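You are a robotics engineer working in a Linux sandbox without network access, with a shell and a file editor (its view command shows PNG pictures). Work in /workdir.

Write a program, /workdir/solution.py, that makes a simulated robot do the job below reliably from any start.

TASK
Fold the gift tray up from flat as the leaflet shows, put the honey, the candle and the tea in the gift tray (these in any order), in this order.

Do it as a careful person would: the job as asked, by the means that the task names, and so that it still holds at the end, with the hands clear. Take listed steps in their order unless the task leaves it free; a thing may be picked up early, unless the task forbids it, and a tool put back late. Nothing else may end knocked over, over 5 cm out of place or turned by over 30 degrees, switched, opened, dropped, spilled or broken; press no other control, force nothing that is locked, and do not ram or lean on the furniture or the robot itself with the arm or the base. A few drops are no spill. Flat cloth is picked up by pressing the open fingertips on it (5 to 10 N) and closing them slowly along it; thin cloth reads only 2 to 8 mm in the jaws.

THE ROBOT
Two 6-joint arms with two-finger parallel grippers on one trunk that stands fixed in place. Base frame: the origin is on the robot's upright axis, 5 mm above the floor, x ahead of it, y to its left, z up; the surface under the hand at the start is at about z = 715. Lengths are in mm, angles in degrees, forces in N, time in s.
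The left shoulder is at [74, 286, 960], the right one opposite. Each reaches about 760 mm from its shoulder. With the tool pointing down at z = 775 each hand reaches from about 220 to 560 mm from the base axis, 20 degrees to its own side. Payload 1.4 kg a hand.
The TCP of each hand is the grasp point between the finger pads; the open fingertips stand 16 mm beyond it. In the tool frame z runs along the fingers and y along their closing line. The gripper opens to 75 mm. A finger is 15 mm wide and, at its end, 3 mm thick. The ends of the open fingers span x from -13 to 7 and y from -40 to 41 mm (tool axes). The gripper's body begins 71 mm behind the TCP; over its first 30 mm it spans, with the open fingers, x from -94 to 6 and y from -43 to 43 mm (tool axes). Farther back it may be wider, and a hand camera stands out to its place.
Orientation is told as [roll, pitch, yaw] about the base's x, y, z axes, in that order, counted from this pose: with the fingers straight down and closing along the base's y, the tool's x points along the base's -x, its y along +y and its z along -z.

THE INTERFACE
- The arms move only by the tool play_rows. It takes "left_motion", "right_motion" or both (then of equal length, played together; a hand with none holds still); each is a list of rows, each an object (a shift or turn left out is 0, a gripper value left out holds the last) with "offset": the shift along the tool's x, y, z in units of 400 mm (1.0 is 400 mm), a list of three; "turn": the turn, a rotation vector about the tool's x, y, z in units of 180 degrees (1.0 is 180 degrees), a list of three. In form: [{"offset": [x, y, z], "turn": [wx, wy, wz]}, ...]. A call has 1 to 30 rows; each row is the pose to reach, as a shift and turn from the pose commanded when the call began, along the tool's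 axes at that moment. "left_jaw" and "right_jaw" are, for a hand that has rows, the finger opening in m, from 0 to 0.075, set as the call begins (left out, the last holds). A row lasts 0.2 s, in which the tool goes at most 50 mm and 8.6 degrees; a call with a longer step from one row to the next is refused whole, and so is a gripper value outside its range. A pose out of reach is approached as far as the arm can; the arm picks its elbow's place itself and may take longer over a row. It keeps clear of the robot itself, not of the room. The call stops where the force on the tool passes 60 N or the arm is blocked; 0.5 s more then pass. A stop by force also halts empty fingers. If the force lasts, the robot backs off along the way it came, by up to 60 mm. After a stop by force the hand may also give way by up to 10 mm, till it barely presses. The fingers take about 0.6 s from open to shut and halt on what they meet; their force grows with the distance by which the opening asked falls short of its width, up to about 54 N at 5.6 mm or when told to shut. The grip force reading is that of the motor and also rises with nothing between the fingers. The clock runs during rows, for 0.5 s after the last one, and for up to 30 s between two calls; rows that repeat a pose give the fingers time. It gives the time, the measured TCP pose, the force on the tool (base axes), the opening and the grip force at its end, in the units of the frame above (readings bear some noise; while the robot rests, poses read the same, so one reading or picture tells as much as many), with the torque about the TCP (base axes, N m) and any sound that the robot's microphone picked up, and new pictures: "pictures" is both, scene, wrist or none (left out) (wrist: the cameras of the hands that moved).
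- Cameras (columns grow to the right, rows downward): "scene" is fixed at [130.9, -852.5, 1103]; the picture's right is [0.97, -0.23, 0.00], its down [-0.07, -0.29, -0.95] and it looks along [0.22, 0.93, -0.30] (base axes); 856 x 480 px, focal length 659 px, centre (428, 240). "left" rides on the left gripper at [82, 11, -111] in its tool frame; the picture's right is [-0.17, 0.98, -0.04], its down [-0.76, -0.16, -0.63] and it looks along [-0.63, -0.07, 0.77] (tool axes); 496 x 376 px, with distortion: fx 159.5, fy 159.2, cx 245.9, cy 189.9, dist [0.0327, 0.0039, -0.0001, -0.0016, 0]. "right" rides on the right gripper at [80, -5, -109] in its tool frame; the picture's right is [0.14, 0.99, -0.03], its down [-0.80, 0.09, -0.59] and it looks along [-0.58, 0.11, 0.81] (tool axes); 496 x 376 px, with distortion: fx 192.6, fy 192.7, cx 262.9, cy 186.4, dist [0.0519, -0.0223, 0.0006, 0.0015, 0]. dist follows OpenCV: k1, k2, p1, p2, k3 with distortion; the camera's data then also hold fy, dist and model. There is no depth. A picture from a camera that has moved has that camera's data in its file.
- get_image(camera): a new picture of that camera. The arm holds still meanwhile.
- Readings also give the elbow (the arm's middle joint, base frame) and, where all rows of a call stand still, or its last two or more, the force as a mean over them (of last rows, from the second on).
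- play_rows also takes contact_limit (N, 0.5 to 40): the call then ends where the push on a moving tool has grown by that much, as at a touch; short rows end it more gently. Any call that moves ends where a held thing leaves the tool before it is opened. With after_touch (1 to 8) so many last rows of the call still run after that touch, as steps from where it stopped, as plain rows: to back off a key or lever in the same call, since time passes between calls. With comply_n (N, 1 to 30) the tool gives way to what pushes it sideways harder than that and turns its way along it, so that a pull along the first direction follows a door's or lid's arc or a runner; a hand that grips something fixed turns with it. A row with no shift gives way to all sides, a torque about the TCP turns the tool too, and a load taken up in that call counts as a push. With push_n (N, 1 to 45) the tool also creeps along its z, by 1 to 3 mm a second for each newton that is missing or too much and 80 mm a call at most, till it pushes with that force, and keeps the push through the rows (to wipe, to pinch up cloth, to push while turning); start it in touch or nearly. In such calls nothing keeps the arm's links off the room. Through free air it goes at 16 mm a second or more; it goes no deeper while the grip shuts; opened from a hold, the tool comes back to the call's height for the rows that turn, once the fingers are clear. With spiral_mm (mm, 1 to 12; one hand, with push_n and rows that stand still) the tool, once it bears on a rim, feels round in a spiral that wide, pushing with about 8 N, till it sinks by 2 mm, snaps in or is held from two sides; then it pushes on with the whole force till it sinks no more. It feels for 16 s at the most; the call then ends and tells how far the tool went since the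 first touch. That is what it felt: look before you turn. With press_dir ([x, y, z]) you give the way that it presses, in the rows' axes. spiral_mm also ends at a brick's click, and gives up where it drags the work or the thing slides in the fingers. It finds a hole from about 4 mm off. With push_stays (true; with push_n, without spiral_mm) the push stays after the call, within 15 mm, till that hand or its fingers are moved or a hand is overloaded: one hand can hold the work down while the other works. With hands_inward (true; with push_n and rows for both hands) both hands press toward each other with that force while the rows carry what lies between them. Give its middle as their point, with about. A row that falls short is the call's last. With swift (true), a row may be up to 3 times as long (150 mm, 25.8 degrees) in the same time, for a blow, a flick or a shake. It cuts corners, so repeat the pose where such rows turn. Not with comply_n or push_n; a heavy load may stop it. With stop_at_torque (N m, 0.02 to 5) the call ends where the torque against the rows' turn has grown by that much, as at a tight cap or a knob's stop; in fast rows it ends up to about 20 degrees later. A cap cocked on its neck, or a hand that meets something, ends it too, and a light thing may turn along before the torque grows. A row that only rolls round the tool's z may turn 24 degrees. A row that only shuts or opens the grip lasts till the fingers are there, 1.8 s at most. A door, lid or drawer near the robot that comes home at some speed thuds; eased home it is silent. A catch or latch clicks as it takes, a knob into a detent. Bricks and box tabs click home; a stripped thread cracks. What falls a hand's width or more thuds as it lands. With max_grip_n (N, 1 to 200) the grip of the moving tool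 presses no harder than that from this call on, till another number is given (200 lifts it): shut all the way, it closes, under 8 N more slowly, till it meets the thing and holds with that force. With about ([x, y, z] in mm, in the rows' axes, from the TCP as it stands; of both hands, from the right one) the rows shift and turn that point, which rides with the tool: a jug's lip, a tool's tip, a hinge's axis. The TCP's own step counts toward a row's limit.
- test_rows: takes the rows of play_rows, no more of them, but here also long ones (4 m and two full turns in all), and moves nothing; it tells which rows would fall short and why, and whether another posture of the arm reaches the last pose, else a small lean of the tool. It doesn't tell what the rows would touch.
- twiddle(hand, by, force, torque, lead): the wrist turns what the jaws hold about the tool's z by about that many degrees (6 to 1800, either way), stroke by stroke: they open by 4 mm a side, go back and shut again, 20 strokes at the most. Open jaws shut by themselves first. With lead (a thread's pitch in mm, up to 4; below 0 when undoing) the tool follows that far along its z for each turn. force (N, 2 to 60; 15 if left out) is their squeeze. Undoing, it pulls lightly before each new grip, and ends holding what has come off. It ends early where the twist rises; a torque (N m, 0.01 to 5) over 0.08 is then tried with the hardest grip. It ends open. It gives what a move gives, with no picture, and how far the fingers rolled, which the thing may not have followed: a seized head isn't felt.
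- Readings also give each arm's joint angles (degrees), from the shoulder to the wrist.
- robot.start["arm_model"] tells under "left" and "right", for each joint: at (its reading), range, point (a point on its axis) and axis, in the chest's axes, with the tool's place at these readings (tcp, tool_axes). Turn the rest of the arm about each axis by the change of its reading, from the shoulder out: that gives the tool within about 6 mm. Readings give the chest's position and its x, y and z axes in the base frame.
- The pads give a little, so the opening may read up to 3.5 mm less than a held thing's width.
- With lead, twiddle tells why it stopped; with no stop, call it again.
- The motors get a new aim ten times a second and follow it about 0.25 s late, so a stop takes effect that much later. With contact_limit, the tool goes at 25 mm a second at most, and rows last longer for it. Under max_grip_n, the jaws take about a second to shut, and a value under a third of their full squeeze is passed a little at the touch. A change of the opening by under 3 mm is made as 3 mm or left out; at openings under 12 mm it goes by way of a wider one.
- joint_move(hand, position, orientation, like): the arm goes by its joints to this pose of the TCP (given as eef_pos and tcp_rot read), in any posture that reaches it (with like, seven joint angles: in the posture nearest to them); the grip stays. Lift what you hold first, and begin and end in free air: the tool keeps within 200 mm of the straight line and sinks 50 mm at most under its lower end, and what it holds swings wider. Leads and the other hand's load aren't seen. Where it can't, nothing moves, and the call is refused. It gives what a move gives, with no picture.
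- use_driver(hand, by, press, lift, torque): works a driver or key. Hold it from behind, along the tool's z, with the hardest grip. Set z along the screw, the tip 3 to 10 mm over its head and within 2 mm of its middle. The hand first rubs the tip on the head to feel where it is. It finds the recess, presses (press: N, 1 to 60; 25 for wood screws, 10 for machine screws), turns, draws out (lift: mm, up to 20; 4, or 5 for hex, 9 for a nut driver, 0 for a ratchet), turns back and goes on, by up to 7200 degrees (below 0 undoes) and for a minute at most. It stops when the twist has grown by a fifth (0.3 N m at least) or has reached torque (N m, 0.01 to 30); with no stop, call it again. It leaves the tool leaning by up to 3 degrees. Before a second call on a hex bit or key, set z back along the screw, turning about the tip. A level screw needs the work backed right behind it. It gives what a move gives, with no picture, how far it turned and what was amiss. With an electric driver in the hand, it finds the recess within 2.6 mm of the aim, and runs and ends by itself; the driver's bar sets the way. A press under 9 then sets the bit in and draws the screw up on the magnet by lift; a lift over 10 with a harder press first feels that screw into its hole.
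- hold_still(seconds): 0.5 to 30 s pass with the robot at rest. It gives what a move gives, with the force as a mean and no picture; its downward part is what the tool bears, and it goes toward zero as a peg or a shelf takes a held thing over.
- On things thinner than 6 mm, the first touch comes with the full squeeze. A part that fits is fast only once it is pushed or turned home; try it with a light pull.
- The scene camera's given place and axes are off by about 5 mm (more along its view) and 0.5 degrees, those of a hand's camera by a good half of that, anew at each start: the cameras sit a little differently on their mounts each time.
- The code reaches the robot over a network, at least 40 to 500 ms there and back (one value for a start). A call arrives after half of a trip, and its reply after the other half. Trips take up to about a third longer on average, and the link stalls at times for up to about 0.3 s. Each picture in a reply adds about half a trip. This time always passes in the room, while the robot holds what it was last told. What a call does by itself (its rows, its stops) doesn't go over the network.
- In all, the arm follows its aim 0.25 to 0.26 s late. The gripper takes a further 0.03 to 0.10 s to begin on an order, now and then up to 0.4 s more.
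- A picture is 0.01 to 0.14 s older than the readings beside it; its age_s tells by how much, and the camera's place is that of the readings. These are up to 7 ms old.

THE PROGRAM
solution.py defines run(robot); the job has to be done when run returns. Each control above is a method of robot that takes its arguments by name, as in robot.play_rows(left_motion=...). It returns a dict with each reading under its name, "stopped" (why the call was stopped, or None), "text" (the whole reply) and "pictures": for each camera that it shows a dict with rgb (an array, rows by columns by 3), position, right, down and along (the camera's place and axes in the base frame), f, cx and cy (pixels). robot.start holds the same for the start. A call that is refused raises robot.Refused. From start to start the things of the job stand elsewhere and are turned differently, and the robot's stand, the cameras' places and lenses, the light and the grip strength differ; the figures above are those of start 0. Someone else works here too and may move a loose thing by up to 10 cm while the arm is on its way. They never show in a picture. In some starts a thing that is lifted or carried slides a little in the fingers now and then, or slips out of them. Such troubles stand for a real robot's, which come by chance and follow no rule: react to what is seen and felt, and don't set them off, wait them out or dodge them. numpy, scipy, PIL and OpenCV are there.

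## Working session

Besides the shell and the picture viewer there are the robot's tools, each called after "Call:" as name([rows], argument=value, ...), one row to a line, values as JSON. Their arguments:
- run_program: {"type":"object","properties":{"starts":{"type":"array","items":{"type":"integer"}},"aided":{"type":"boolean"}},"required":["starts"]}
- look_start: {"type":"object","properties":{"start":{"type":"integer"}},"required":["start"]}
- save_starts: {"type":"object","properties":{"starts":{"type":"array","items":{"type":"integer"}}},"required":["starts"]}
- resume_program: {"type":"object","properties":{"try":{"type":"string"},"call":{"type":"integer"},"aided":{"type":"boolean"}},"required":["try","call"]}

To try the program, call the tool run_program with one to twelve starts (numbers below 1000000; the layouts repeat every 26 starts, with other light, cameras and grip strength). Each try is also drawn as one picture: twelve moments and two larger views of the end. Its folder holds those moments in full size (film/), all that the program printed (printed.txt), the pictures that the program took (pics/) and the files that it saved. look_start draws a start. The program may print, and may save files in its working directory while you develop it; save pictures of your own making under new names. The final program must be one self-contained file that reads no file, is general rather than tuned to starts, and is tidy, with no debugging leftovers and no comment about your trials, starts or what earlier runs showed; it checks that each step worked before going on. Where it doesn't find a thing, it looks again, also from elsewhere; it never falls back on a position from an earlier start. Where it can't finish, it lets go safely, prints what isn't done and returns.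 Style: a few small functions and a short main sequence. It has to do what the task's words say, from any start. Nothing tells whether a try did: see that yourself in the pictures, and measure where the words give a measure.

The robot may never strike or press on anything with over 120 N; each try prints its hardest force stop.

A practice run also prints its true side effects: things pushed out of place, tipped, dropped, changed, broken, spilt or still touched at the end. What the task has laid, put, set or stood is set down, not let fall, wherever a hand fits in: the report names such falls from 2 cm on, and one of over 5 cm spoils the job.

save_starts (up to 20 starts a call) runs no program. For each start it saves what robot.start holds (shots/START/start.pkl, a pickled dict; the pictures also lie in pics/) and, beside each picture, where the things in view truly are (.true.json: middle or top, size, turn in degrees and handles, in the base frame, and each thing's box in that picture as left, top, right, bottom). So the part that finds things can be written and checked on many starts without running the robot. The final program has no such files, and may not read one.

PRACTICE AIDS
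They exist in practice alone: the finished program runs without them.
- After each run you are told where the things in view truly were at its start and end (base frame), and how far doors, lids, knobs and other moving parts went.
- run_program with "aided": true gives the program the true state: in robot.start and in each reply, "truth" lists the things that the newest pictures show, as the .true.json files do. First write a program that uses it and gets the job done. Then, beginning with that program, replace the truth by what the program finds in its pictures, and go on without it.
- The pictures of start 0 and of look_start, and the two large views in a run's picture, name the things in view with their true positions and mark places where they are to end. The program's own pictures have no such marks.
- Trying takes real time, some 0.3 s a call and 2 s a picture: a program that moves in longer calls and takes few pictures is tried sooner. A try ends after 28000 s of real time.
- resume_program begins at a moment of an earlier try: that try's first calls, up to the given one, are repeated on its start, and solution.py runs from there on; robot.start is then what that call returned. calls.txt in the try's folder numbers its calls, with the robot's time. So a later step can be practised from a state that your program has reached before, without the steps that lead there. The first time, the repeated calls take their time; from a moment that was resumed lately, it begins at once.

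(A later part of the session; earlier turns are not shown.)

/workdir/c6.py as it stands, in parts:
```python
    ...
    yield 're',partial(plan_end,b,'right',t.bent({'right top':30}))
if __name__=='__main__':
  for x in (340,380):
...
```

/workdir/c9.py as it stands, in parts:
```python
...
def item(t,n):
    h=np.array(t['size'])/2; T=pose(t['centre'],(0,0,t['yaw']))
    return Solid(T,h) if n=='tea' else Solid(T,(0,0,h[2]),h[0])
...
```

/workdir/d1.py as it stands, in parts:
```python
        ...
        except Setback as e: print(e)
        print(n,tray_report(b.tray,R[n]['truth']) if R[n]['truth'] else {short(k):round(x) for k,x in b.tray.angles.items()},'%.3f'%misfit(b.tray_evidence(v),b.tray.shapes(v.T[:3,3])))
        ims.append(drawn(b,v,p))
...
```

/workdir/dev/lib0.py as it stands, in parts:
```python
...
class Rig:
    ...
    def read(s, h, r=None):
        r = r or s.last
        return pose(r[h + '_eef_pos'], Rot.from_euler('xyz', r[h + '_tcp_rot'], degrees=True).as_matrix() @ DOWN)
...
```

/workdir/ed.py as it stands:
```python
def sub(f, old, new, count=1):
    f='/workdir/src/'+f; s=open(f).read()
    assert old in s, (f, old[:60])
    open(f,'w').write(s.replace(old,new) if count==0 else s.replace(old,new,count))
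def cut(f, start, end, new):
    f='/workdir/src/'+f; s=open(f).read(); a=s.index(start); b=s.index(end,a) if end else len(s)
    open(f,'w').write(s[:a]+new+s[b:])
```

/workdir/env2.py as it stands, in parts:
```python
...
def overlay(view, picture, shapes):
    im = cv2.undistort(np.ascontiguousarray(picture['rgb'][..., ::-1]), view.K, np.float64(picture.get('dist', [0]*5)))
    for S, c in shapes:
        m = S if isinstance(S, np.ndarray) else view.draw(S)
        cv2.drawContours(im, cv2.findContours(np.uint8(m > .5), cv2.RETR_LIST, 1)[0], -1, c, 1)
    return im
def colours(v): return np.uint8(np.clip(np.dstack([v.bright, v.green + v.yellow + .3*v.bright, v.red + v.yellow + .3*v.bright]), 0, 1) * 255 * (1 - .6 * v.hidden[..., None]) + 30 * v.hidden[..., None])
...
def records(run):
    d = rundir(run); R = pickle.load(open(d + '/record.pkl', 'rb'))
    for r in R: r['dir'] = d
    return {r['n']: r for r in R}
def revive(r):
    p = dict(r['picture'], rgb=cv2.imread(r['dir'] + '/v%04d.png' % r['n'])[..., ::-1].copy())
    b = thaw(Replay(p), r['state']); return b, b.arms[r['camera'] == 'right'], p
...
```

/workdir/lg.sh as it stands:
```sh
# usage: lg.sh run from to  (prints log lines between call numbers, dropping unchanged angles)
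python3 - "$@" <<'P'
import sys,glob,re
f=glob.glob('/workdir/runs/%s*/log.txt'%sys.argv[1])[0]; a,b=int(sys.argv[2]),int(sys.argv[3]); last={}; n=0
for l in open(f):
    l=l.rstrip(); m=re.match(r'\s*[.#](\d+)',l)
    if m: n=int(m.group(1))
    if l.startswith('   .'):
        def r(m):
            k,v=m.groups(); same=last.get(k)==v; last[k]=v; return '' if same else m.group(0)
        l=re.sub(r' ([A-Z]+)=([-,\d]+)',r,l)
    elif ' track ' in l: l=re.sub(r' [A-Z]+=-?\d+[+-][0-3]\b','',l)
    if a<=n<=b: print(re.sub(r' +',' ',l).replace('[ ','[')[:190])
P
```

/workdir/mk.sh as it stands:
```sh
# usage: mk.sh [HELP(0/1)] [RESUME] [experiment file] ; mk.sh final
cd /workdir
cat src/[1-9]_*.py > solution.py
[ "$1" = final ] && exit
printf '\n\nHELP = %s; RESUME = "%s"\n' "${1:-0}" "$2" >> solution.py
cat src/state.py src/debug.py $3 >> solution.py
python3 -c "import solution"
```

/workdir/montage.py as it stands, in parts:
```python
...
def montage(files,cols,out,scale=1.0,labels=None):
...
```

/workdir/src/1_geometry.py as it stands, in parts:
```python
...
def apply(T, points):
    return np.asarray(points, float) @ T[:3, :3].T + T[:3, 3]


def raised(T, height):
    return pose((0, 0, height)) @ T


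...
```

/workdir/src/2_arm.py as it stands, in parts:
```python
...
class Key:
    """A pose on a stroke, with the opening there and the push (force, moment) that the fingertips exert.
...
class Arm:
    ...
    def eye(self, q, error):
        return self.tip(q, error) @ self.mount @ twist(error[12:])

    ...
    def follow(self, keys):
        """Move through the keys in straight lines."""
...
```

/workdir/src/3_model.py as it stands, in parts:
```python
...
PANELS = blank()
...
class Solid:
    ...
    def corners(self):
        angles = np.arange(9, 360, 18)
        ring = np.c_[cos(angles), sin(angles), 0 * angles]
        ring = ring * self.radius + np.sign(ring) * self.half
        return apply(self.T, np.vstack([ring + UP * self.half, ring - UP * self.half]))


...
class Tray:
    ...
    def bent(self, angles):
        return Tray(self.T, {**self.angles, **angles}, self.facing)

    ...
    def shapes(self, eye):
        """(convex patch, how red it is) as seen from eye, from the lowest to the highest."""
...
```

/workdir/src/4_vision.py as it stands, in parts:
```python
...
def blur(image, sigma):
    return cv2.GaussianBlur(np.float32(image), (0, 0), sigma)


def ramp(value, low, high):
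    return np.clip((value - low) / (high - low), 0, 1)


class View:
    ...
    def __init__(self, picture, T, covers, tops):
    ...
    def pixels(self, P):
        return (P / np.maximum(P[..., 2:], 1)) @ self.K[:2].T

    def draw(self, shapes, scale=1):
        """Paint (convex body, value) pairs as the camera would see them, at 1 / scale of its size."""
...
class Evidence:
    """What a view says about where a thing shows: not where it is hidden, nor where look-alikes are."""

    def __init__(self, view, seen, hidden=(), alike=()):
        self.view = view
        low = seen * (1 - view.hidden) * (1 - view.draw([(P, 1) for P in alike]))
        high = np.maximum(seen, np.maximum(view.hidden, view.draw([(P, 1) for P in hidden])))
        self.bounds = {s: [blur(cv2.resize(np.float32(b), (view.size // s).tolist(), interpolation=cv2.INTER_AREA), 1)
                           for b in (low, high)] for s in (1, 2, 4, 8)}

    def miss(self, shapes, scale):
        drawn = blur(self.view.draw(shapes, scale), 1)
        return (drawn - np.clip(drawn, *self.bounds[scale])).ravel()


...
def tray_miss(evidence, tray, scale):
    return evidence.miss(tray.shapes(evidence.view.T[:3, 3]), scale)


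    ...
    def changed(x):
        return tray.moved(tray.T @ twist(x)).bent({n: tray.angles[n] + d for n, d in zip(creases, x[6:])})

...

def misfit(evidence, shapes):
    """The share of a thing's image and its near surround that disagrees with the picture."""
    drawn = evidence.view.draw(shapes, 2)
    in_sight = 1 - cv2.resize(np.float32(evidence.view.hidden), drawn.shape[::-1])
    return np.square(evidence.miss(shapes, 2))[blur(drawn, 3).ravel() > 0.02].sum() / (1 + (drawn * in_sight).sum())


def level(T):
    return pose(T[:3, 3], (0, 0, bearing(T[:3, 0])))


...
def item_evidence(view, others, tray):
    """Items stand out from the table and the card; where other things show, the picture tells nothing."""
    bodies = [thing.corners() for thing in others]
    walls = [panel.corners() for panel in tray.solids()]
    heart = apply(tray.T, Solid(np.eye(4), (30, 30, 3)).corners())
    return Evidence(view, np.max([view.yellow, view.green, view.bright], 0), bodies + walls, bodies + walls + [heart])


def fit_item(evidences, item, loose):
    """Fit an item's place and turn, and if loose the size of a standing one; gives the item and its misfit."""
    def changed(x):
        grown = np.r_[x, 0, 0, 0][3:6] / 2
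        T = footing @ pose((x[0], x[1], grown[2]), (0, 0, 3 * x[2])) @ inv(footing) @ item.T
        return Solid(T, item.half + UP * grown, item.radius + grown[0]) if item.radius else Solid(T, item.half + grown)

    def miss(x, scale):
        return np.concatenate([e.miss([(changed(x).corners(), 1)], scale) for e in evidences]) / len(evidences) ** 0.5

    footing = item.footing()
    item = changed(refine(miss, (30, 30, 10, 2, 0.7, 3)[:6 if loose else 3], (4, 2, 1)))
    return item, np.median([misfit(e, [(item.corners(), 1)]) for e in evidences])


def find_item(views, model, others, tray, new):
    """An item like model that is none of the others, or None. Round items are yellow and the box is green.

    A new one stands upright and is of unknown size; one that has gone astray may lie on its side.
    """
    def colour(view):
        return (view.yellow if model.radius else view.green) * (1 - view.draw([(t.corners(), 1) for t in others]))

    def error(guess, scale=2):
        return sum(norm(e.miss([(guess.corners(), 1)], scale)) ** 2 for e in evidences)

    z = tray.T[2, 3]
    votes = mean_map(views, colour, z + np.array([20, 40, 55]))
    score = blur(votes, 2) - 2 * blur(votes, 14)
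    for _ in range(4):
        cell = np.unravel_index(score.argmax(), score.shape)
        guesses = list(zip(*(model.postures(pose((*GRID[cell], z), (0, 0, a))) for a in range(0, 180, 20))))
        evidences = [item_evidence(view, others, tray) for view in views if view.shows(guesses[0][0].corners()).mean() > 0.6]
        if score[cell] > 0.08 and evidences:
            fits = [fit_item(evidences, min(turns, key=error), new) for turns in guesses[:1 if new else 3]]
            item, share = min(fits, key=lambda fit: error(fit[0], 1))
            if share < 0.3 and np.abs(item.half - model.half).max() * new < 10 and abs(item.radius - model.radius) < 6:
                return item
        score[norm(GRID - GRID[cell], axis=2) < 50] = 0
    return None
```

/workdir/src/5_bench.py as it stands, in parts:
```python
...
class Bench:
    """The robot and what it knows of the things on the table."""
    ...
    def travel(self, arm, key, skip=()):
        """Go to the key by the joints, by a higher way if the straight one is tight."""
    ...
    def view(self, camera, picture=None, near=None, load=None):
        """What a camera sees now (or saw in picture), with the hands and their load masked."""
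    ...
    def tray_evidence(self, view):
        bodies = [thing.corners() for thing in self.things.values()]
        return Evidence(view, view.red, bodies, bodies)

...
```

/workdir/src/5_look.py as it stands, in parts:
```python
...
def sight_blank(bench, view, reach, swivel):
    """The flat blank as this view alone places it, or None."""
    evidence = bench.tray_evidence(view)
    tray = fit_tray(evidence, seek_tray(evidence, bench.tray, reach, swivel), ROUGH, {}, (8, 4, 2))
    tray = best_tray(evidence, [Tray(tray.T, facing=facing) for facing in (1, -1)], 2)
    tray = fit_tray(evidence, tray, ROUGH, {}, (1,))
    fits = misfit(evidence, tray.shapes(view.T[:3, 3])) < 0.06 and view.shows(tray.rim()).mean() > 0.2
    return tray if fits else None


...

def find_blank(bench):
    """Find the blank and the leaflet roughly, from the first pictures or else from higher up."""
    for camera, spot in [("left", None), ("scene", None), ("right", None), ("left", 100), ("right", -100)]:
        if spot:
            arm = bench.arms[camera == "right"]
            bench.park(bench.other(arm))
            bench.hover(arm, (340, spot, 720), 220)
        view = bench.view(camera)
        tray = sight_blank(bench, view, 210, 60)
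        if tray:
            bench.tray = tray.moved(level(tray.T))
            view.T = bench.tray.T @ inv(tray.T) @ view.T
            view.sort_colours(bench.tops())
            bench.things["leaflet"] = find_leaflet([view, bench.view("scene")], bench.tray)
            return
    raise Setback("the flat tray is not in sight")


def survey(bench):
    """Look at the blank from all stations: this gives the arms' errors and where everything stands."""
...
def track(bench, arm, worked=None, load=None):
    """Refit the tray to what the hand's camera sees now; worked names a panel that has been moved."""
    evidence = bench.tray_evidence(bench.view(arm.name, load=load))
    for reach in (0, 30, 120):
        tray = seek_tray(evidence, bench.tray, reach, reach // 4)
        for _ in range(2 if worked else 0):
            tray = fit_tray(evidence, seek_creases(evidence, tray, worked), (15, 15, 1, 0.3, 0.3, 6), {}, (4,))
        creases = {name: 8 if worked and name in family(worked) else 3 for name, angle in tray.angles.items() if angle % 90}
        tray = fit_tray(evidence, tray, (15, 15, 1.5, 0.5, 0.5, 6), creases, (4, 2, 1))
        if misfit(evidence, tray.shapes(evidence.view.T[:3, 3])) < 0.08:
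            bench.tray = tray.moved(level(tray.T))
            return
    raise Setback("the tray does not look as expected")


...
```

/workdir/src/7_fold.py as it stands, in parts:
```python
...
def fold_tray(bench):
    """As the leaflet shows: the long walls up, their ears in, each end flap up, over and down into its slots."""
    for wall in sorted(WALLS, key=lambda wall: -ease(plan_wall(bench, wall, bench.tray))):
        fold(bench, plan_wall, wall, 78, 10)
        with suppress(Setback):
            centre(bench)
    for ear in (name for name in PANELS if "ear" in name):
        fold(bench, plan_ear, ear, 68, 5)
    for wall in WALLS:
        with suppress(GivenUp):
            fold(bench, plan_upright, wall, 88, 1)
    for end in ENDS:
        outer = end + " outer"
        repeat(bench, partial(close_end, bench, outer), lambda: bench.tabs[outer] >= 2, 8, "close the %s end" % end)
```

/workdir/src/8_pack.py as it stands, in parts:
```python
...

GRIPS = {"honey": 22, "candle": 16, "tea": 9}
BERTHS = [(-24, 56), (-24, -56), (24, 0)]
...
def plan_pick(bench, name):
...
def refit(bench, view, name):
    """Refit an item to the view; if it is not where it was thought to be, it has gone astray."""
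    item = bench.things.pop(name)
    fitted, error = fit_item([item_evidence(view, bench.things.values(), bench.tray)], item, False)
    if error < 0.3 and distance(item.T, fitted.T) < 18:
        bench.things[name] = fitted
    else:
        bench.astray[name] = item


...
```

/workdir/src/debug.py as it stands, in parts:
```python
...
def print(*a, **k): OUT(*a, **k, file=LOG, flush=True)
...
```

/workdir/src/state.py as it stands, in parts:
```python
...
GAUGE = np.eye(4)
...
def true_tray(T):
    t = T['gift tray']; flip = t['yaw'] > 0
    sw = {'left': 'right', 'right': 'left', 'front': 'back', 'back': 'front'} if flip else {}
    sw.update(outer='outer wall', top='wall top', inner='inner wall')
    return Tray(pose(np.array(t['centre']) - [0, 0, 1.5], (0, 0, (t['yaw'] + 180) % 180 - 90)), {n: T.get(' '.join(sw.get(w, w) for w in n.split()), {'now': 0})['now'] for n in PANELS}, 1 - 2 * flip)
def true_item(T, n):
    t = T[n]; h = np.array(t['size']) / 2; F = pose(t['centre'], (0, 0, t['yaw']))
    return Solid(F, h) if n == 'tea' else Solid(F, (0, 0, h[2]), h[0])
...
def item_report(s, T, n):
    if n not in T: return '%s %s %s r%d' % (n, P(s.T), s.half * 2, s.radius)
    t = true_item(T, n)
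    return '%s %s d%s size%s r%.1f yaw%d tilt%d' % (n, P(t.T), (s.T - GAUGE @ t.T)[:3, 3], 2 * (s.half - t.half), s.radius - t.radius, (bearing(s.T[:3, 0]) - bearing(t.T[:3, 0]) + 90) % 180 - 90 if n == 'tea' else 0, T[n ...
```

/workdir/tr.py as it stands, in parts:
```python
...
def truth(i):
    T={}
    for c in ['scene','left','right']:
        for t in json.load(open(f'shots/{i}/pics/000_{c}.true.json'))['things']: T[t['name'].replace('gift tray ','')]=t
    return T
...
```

```bash
cd /workdir && cat > exp.py <<'E'
def experiment(b):
    c, a, s = plan_pick(b, 'tea'); b.things['tea'] = true_item(b.robot.truth, 'tea'); b.things['tea'].T = GAUGE @ b.things['tea'].T
    k = s(b.tray); b.travel(a, k[0]); a.follow(k[:3]); T = k[2].T
    for g in (2, 3, 4, 5, 6, 7, 7.9, 8.5):
        print('grip', g)
        for w in (75, 60, 66):
            a.follow([Key(T, w, rest=2), Key(T, 40, jaw=0, grip=g, rest=6)])
        a.follow([Key(raised(T, 15), 40, jaw=0, grip=g, rest=20), Key(T, 40, jaw=0, grip=g)])
E
sh mk.sh 1 039_start4/s498 exp.py
cat > d2.py <<'E'
exec(open('env2.py').read())
ims=[]
for arg in sys.argv[1:]:
    run,ns=arg.split(':'); R=records(run)
    for n in eval(ns+','):
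        b,a,p=revive(R[n]); name=R[n]['item']; v=b.view(R[n]['camera'],near=b.things[name] if 'take' in R[n]['by'] else None)
        it=b.things.pop(name); e=item_evidence(v,b.things.values(),b.tray); f,err=fit_item([e],it,False); t=true_item(R[n]['truth'],name); t.T=GAUGE@t.T
        print(n,item_report(f,R[n]['truth'],name),'%.3f'%err)
        c=v.pixels(apply(inv(v.T),f.T[:3,3])).astype(int); x,y=np.clip(c-80,0,v.size-160); cr=lambda im: im[y:y+160,x:x+160]
        ims+=[cr(overlay(v,p,[(v.hidden,(255,0,0)),([(f.corners(),1)],(0,0,255)),([(t.corners(),1)],(255,255,255))])),cr(colours(v))]
montage(ims,4,'m1.png',2.2)
E
python3 d2.py 039:455,478,500,518
```

```text
455 honey (508,396,-128) d[ 5.4  0.5 -0.6] size[ 0.   0.  -1.2] r-1.2 yaw0 tilt0 0.011
478 candle (419,-276,114) d[-7.3  2.2 -0.7] size[ 0.   0.  -1.4] r-0.8 yaw0 tilt0 0.003
500 tea (304,-288,-163) d[-9.2  0.1  2.9] size[ 0.5 -8.4  4.7] r0.0 yaw0 tilt0 0.080
518 tea (416,39,119) d[19.  12.5  3.6] size[ 0.5 -8.4  4.7] r0.0 yaw0 tilt0 0.037
```

View /workdir/m1.png

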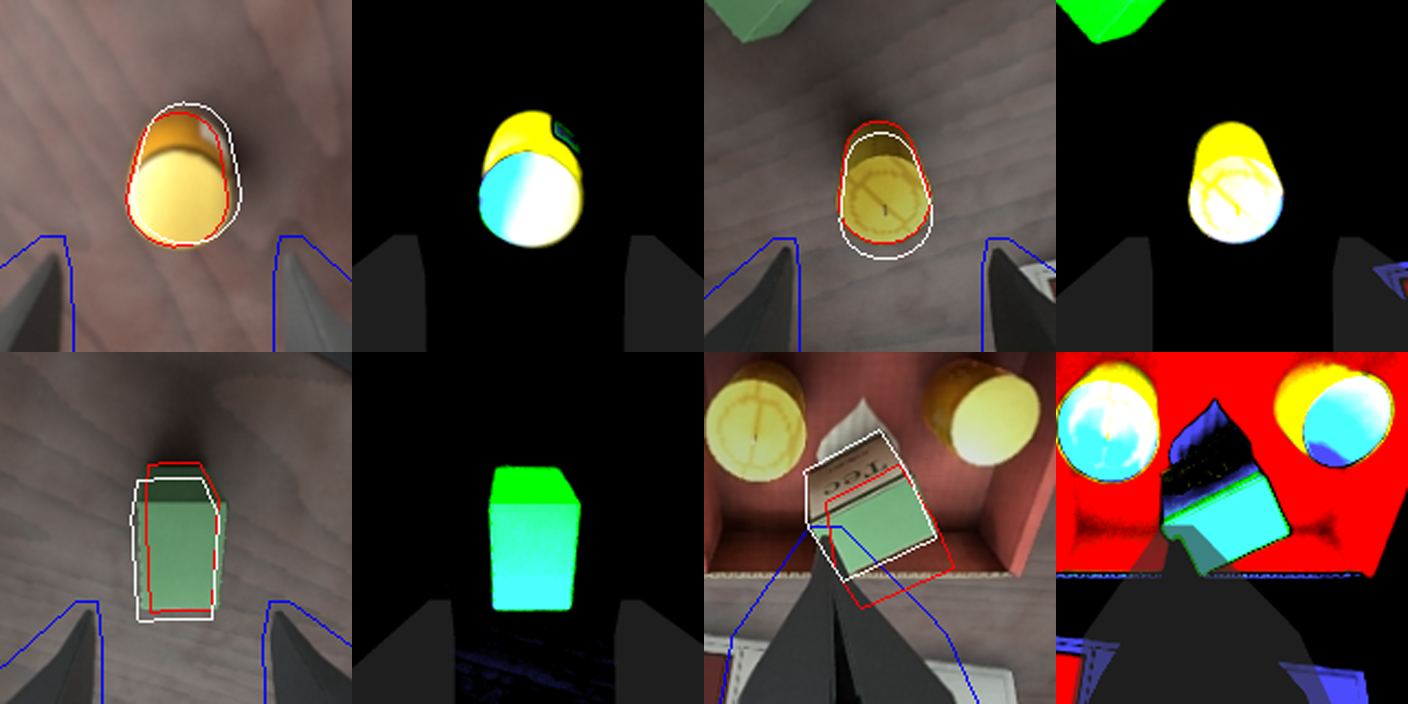

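Call:
resume_program(try="039_start4", call=498, aided=true)

```text
start 4: the program ran to its end; ended at 1009 s after 1 calls; force stops 0; side effects: none; picture: runs/040_start4/film.png
truly, at the start (base frame, mm): gift tray middle [386.0, 106.0, 720.0], turned -104.0 degrees; honey middle [508.0, 396.0, 747.0], turned -128.0 degrees; gift tray inside top [390.0, 105.0, 721.0], turned -104.0 degrees; candle middle [419.0, -276.0, 755.0], turned 114.0 degrees; tea middle [304.0, -288.0, 757.0], turned -163.0 degrees; gift tray right inner wall middle [342.0, -78.0, 720.0], turned to 0.0 degrees (shut 90.0, open 0.0); gift tray left front ear middle [327.0, 253.0, 720.0], turned to 0.0 degrees (shut 90.0, open 0.0); gift tray right wall top middle [348.0, -50.0, 720.0], turned to 0.0 degrees (shut 90.0, open 0.0); gift tray right outer wall middle [355.0, -21.0, 720.0], turned to 0.0 degrees (shut 90.0, open 0.0); gift tray left outer wall middle [416.0, 232.0, 720.0], turned to 0.0 degrees (shut 90.0, open 0.0); gift tray front wall middle [295.0, 127.0, 720.0], turned to 0.0 degrees (shut 90.0, open 0.0); gift tray left wall top middle [423.0, 261.0, 720.0], turned to 0.0 degrees (shut 90.0, open 0.0); gift tray right front ear middle [266.0, 1.0, 720.0], turned to 0.0 degrees (shut 90.0, open 0.0); gift tray left inner wall middle [430.0, 290.0, 720.0], turned to 0.0 degrees (shut 90.0, open 0.0); gift tray right back ear middle [445.0, -42.0, 720.0], turned to 0.0 degrees (shut 90.0, open 0.0); gift tray left back ear middle [505.0, 210.0, 720.0], turned to 0.0 degrees (shut 90.0, open 0.0)
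truly, at the end (base frame, mm): gift tray middle [396.0, 40.0, 720.0], turned -91.0 degrees; honey middle [368.0, 99.0, 750.0], turned 125.0 degrees; gift tray inside top [400.0, 39.0, 721.0], turned -91.0 degrees; candle middle [369.0, -19.0, 758.0], turned 76.0 degrees; tea middle [304.0, -288.0, 757.0], turned -163.0 degrees; gift tray right wall top middle [394.0, -61.0, 773.0], turned to 86.7 degrees (shut 90.0, open 0.0); gift tray right outer wall middle [394.0, -64.0, 747.0], turned to 89.5 degrees (shut 90.0, open 0.0); gift tray right inner wall middle [394.0, -57.0, 747.0], turned to 92.5 degrees (shut 90.0, open 0.0); gift tray back wall middle [463.0, 38.0, 747.0], turned to 89.4 degrees (shut 90.0, open 0.0); gift tray front wall middle [329.0, 41.0, 747.0], turned to 89.4 degrees (shut 90.0, open 0.0); gift tray left wall top middle [398.0, 140.0, 773.0], turned to 88.3 degrees (shut 90.0, open 0.0); gift tray left front ear middle [361.0, 140.0, 745.0], turned to 89.6 degrees (shut 90.0, open 0.0); gift tray left outer wall middle [398.0, 143.0, 747.0], turned to 89.5 degrees (shut 90.0, open 0.0); gift tray left inner wall middle [398.0, 136.0, 747.0], turned to 90.9 degrees (shut 90.0, open 0.0); leaflet middle [664.0, -19.0, 838.0], turned -101.0 degrees
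truly, parts that move: gift tray right inner wall turns from 90 (shut) to 0 (open) degrees: 0 at the start, 0 to 92.5 on the way, 92.5 at the end; gift tray left front ear turns from 90 (shut) to 0 (open) degrees: 0 at the start, 0 to 89.6 on the way, 89.6 at the end; gift tray right wall top turns from 90 (shut) to 0 (open) degrees: 0 at the start, 0 to 86.7 on the way, 86.7 at the end; gift tray right outer wall turns from 90 (shut) to 0 (open) degrees: 0 at the start, 0 to 89.5 on the way, 89.5 at the end; gift tray left outer wall turns from 90 (shut) to 0 (open) degrees: 0 at the start, 0 to 89.5 on the way, 89.5 at the end; gift tray front wall turns from 90 (shut) to 0 (open) degrees: 0 at the start, 0 to 89.4 on the way, 89.4 at the end; gift tray left wall top turns from 90 (shut) to 0 (open) degrees: 0 at the start, 0 to 88.3 on the way, 88.3 at the end; gift tray right front ear turns from 90 (shut) to 0 (open) degrees: 0 at the start, 0 to 89.6 on the way, 89.6 at the end
END calls 499 time 1009.2 cpu 0
```

```bash
cd /workdir && tail -22 runs/040_start4/log.txt | cut -c1-250 | grep -v '^  File\|^    '
```

```text
#499 TEXT right hand out of reach, approached as far as the arm can: row 16 (row 16: joint 6 at its end (1 is at the shoulder); short by 17.0 mm and 8.0 degrees)
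   .499 r [  -3 -222  158] err [0 0 0] F [3 1 0] w 75.0 g 0.0 (396,40,-1) FW=89 BW=89 LFE=89 LBE=89 LO=89 LT=88 LI=90 RFE=89 RBE=89 RO=89 RT=86 RI=92 H=-31,57,2,0 C=-26,-61,2,0 T=-83,-331,-1,0
Traceback (most recent call last):
<run_path>.Setback: the right arm fell short of a pose

END calls 499 time 1009.2 cpu 0
```

```bash
cd /workdir && python3 - <<'E'
from ed import *
sub('4_vision.py','''        return np.concatenate([e.miss([(changed(x).corners(), 1)], scale) for e in evidences]) / len(evidences) ** 0.5
''','''        return np.concatenate([item_miss(e, changed(x), scale) for e in evidences]) / len(evidences) ** 0.5
''')
sub('4_vision.py','''def fit_item(''','''def item_miss(evidence, item, scale):
    """All of the colour has to lie on the item and all of its top has to show it; its sides may be labelled or dark."""
    P = item.corners()
    whole, top = (evidence.miss([(points, 1)], scale) for points in (P, P[P[:, 2] > P[:, 2].max() - 5]))
    return np.minimum(whole, 0.3 * whole) + 0.7 * np.maximum(top, 0)


def fit_item(''')
sub('4_vision.py','''np.median([misfit(e, [(item.corners(), 1)]) for e in evidences])''','''np.median([misfit(e.view, [(item.corners(), 1)], item_miss(e, item, 2)) for e in evidences])''')
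sub('4_vision.py','''norm(e.miss([(guess.corners(), 1)], scale))''','''norm(item_miss(e, guess, scale))''')
cut('4_vision.py','def misfit','def level','''def misfit(view, shapes, miss):
    """The share of a thing's image and its near surround that disagrees with the picture."""
    drawn = view.draw(shapes, 2)
    in_sight = 1 - cv2.resize(np.float32(view.hidden), drawn.shape[::-1])
    return np.square(miss)[blur(drawn, 3).ravel() > 0.02].sum() / (1 + (drawn * in_sight).sum())


def tray_misfit(evidence, tray):
    return misfit(evidence.view, tray.shapes(evidence.view.T[:3, 3]), tray_miss(evidence, tray, 2))


''')
sub('5_look.py','misfit(evidence, tray.shapes(view.T[:3, 3]))','tray_misfit(evidence, tray)')
sub('5_look.py','misfit(evidence, tray.shapes(evidence.view.T[:3, 3])) < 0.08:','tray_misfit(evidence, tray) < 0.08 + 0.08 * bool(bench.astray and not load):')
sub('4_vision.py','''    def __init__(self, view, seen, hidden=(), alike=()):''','''    def __init__(self, view, seen, hidden, alike, maybe=0):''')
sub('4_vision.py','''high = np.maximum(seen, np.maximum(view.hidden, view.draw([(P, 1) for P in hidden])))''','''high = np.minimum(1, seen + maybe + view.hidden + view.draw([(P, 1) for P in hidden]))''')
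sub('5_bench.py','''Evidence(view, view.red, bodies, bodies)''','''Evidence(view, view.red, bodies, bodies, ramp(blur(view.yellow + view.green, 3), 0.5, 0.7))''')
sub('8_pack.py','error < 0.3 and','error < 0.15 and')
sub('4_vision.py','share < 0.3 and','share < 0.15 and')
s=open('exp.py').read().replace("c, a, s = plan_pick(b, 'tea'); b.things","b.things").replace("    k = s(b.tray)","    c, a, s = plan_pick(b, 'tea'); k = s(b.tray)"); open('exp.py','w').write(s)
s=open('d1.py').read().replace("misfit(b.tray_evidence(v),b.tray.shapes(v.T[:3,3]))","tray_misfit(b.tray_evidence(v),b.tray)"); open('d1.py','w').write(s)
E
python3 d2.py 039:455,478,500,518; python3 d1.py 039:517,521,507,487; sh mk.sh 1 039_start4/s498 exp.py
```

```text
455 honey (508,396,-128) d[ 5.   0.3 -0.6] size[ 0.   0.  -1.2] r-1.2 yaw0 tilt0 0.002
478 candle (419,-276,114) d[-7.8  2.4 -0.7] size[ 0.   0.  -1.4] r-0.8 yaw0 tilt0 0.001
500 tea (304,-288,-163) d[-10.4  -0.5   2.9] size[ 0.5 -8.4  4.7] r0.0 yaw0 tilt0 0.074
518 tea (416,39,119) d[11.3  6.5  3.6] size[ 0.5 -8.4  4.7] r0.0 yaw-5 tilt0 0.012
517 (396,40,-1) d[0.6 0.9 1.2] -0.6 tilt0 FW=89-1 BW=89+4 LFE=89+0 LBE=89+0 LO=89+0 LT=88+2 LI=90-1 RFE=89+0 RBE=89+0 RO=89+0 RT=86+3 RI=92-2 0.009
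521 (396,40,-1) d[ 3.2 -1.5  2.8] -0.9 tilt0 FW=89-3 BW=89+8 LFE=89+0 LBE=89+0 LO=89+0 LT=88+2 LI=90-1 RFE=89+0 RBE=89+0 RO=89+0 RT=86+3 RI=92-2 0.033
507 (396,40,-1) d[0.2 1.2 0.8] -0.4 tilt0 FW=89+0 BW=89+2 LFE=89+0 LBE=89+0 LO=89+0 LT=88+2 LI=90-1 RFE=89+0 RBE=89+0 RO=89+0 RT=86+3 RI=92-2 0.011
487 (396,40,-1) d[-2.3  0.8  1.3] -0.7 tilt0 FW=89+0 BW=89+3 LFE=89+0 LBE=89+0 LO=89+0 LT=88+2 LI=90-1 RFE=89+0 RBE=89+0 RO=89+0 RT=86+3 RI=92-2 0.010
```

Call:
resume_program(try="039_start4", call=498, aided=true)

```text
start 4: the program ran to its end; ended at 1211 s after 69 calls; force stops 0; side effects: gift tea broken; gift tea is still touched; picture: runs/041_start4/film.png
truly, at the start (base frame, mm): gift tray middle [386.0, 106.0, 720.0], turned -104.0 degrees; honey middle [508.0, 396.0, 747.0], turned -128.0 degrees; gift tray inside top [390.0, 105.0, 721.0], turned -104.0 degrees; candle middle [419.0, -276.0, 755.0], turned 114.0 degrees; tea middle [304.0, -288.0, 757.0], turned -163.0 degrees; gift tray right inner wall middle [342.0, -78.0, 720.0], turned to 0.0 degrees (shut 90.0, open 0.0); gift tray left front ear middle [327.0, 253.0, 720.0], turned to 0.0 degrees (shut 90.0, open 0.0); gift tray right wall top middle [348.0, -50.0, 720.0], turned to 0.0 degrees (shut 90.0, open 0.0); gift tray right outer wall middle [355.0, -21.0, 720.0], turned to 0.0 degrees (shut 90.0, open 0.0); gift tray left outer wall middle [416.0, 232.0, 720.0], turned to 0.0 degrees (shut 90.0, open 0.0); gift tray front wall middle [295.0, 127.0, 720.0], turned to 0.0 degrees (shut 90.0, open 0.0); gift tray left wall top middle [423.0, 261.0, 720.0], turned to 0.0 degrees (shut 90.0, open 0.0); gift tray right front ear middle [266.0, 1.0, 720.0], turned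 to 0.0 degrees (shut 90.0, open 0.0); gift tray left inner wall middle [430.0, 290.0, 720.0], turned to 0.0 degrees (shut 90.0, open 0.0); gift tray right back ear middle [445.0, -42.0, 720.0], turned to 0.0 degrees (shut 90.0, open 0.0); gift tray left back ear middle [505.0, 210.0, 720.0], turned to 0.0 degrees (shut 90.0, open 0.0)
truly, at the end (base frame, mm): gift tray middle [396.0, 40.0, 720.0], turned -91.0 degrees; honey middle [368.0, 99.0, 750.0], turned 125.0 degrees; gift tray inside top [400.0, 39.0, 721.0], turned -91.0 degrees; candle middle [369.0, -19.0, 758.0], turned 76.0 degrees; tea middle [294.0, -294.0, 759.0], turned -163.0 degrees; gift tray right outer wall middle [394.0, -64.0, 747.0], turned to 89.5 degrees (shut 90.0, open 0.0); gift tray right wall top middle [394.0, -61.0, 773.0], turned to 86.7 degrees (shut 90.0, open 0.0); gift tray right inner wall middle [394.0, -57.0, 747.0], turned to 92.5 degrees (shut 90.0, open 0.0); gift tray left wall top middle [398.0, 140.0, 773.0], turned to 88.3 degrees (shut 90.0, open 0.0); gift tray left outer wall middle [398.0, 143.0, 747.0], turned to 89.5 degrees (shut 90.0, open 0.0); gift tray left inner wall middle [398.0, 136.0, 747.0], turned to 90.9 degrees (shut 90.0, open 0.0); gift tray front wall middle [329.0, 41.0, 747.0], turned to 89.4 degrees (shut 90.0, open 0.0); gift tray back wall middle [463.0, 38.0, 747.0], turned to 89.4 degrees (shut 90.0, open 0.0); leaflet middle [664.0, -19.0, 838.0], turned -101.0 degrees
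truly, parts that move: gift tray right inner wall turns from 90 (shut) to 0 (open) degrees: 0 at the start, 0 to 92.5 on the way, 92.5 at the end; gift tray left front ear turns from 90 (shut) to 0 (open) degrees: 0 at the start, 0 to 89.6 on the way, 89.6 at the end; gift tray right wall top turns from 90 (shut) to 0 (open) degrees: 0 at the start, 0 to 86.7 on the way, 86.7 at the end; gift tray right outer wall turns from 90 (shut) to 0 (open) degrees: 0 at the start, 0 to 89.5 on the way, 89.5 at the end; gift tray left outer wall turns from 90 (shut) to 0 (open) degrees: 0 at the start, 0 to 89.5 on the way, 89.5 at the end; gift tray front wall turns from 90 (shut) to 0 (open) degrees: 0 at the start, 0 to 89.4 on the way, 89.4 at the end; gift tray left wall top turns from 90 (shut) to 0 (open) degrees: 0 at the start, 0 to 88.3 on the way, 88.3 at the end; gift tray right front ear turns from 90 (shut) to 0 (open) degrees: 0 at the start, 0 to 89.6 on the way, 89.6 at the end
END calls 567 time 1211.2 cpu 0
```

```bash
cd /workdir && sh lg.sh 041 499 570 | grep -v 'g 0\.[0-9]' | sed 's/err.*\] w/w/; s/(396,40,-1)//' | cut -c1-70
```

```text
grip 2
 .505 r [-89 -332 40] w 39.5 g 2.6  T=-82,-334,-1,0
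 .507 r [-89 -332 40] w 39.5 g 4.0  T=-83,-334,-1,0
 .509 r [-89 -332 40] w 39.8 g 2.5 
 .510 r [-86 -332 55] w 39.8 g 2.4  T=-80,-334,14,0
 .511 r [-91 -333 40] w 39.8 g 2.4  T=-85,-334,-1,0
grip 3
 .513 r [-88 -332 39] w 39.5 g 3.7  T=-85,-335,-1,0
 .515 r [-88 -332 39] w 38.6 g 4.6 
 .517 r [-88 -332 39] w 39.2 g 2.3 
 .518 r [-82 -332 56] w 39.2 g 2.0  T=-79,-334,16,1
 .519 r [-90 -333 39] w 39.2 g 2.4  T=-87,-336,0,0
grip 4
 .521 r [-89 -332 38] w 36.4 g 5.6 
 .523 r [-89 -332 38] w 36.7 g 5.1 
 .525 r [-89 -332 38] w 36.7 g 5.4 
 .526 r [-85 -332 56] w 36.7 g 5.4  T=-83,-335,16,0
 .527 r [-89 -332 39] w 36.7 g 4.7  T=-87,-336,0,0
grip 5
 .529 r [-89 -332 39] w 36.7 g 4.9 
 .531 r [-89 -332 39] w 36.7 g 4.1 
 .533 r [-89 -332 39] w 36.7 g 4.3 
 .534 r [-85 -332 56] w 36.7 g 3.9  T=-83,-334,16,0
 .535 r [-90 -332 40] w 36.7 g 3.9  T=-88,-336,0,1
grip 6
#537 TEXT heard: crack
 .537 r [-88 -332 39] w 33.3 g 7.0 
 .539 r [-88 -332 40] w 25.8 g 19.9  T=-88,-337,0,0
 .541 r [-88 -332 40] w 25.2 g 4.8  T=-88,-337,-1,0
 .542 r [-85 -333 56] w 25.2 g 4.5  T=-86,-337,15,1
 .543 r [-91 -333 40] w 25.2 g 5.0  T=-91,-337,0,0
grip 7
 .545 r [-89 -333 39] w 24.9 g 6.1  T=-91,-338,-1,0
 .547 r [-89 -332 40] w 24.6 g 7.5 
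 .549 r [-89 -332 40] w 25.2 g 4.8 
 .550 r [-85 -333 56] w 22.7 g 5.1  T=-88,-338,15,2
 .551 r [-91 -333 40] w 22.7 g 5.1  T=-95,-338,0,1
grip 7.9
 .553 r [-91 -333 38] w 22.4 g 8.0  T=-94,-338,0,0
 .555 r [-91 -333 38] w 22.4 g 5.6  T=-95,-338,0,1
 .557 r [-91 -333 38] w 22.4 g 6.5 
 .558 r [-85 -332 55] w 22.4 g 6.7  T=-89,-338,16,1
 .559 r [-91 -333 39] w 22.4 g 6.7  T=-95,-338,0,0
grip 8.5
 .561 r [-92 -333 38] w 22.4 g 6.8 
 .563 r [-92 -333 38] w 22.7 g 5.3 
 .565 r [-91 -333 38] w 22.4 g 7.1  T=-95,-338,0,0
 .566 r [-85 -332 56] w 22.4 g 6.9  T=-88,-338,18,1
 .567 r [-89 -333 39] w 22.4 g 6.9  T=-93,-338,1,1
END calls 567 time 1211.2 cpu 0
```

```bash
cd /workdir && python3 - <<'E'
from ed import *
sub('8_pack.py','"tea": 9}','"tea": 2.5}')
sub('7_fold.py','''"close the %s end" % end)
''','''"close the %s end" % end)
    bench.tray = bench.tray.bent(dict.fromkeys(PANELS, 90))
''')
E
cat > d3.py <<'E'
exec(open('env2.py').read())
def resurvey(run):
    R=[r for r in records(run).values() if 'survey' in r['by'] or 'find_blank' in r['by'] or 'search' in r['by']]
    b,_,_=revive(R[0]); it=iter(R); view=Bench.view; truth={}
    for r in R: truth.update(r['truth'])
    def nxt(camera,*a,**k):
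        r=next(it); assert r['camera']==camera; c,_,p=revive(r)
        for x,y in zip(b.arms,c.arms): e=x.error; vars(x).update(vars(y)); x.error=e
        v=view(b,camera,p); v.p=p; V.append(v); return v
    V=[]; b.view=nxt; b.hover=b.park=lambda *a,**k:None
    try: survey(b)
    except (Setback,StopIteration,AssertionError) as e: print('!!',repr(e))
    return b,truth,V
if __name__=='__main__':
  for run in sys.argv[1:]:
    b,T,V=resurvey(run); GAUGE[:]=np.eye(4); GAUGE[:3,3]=(b.tray.T-true_tray(T).T)[:3,3]
    print(run,' | '.join(item_report(b.things[n],T,n) for n in GRIPS if n in b.things).replace('  ',' '))
E
python3 d3.py 034; sh mk.sh 1
```

```text
034 honey (508,396,-128) d[ 0.8 -4.3 1.8] size[0. 0. 3.6] r-0.5 yaw0 tilt0 | candle (419,-276,114) d[-4.3 1.6 -1.4] size[ 0.  0. -2.7] r0.3 yaw0 tilt0 | tea (304,-288,-163) d[-4.  2.1 2.2] size[-0.2 -0.9 3.4] r0.0 yaw1 tilt0
```

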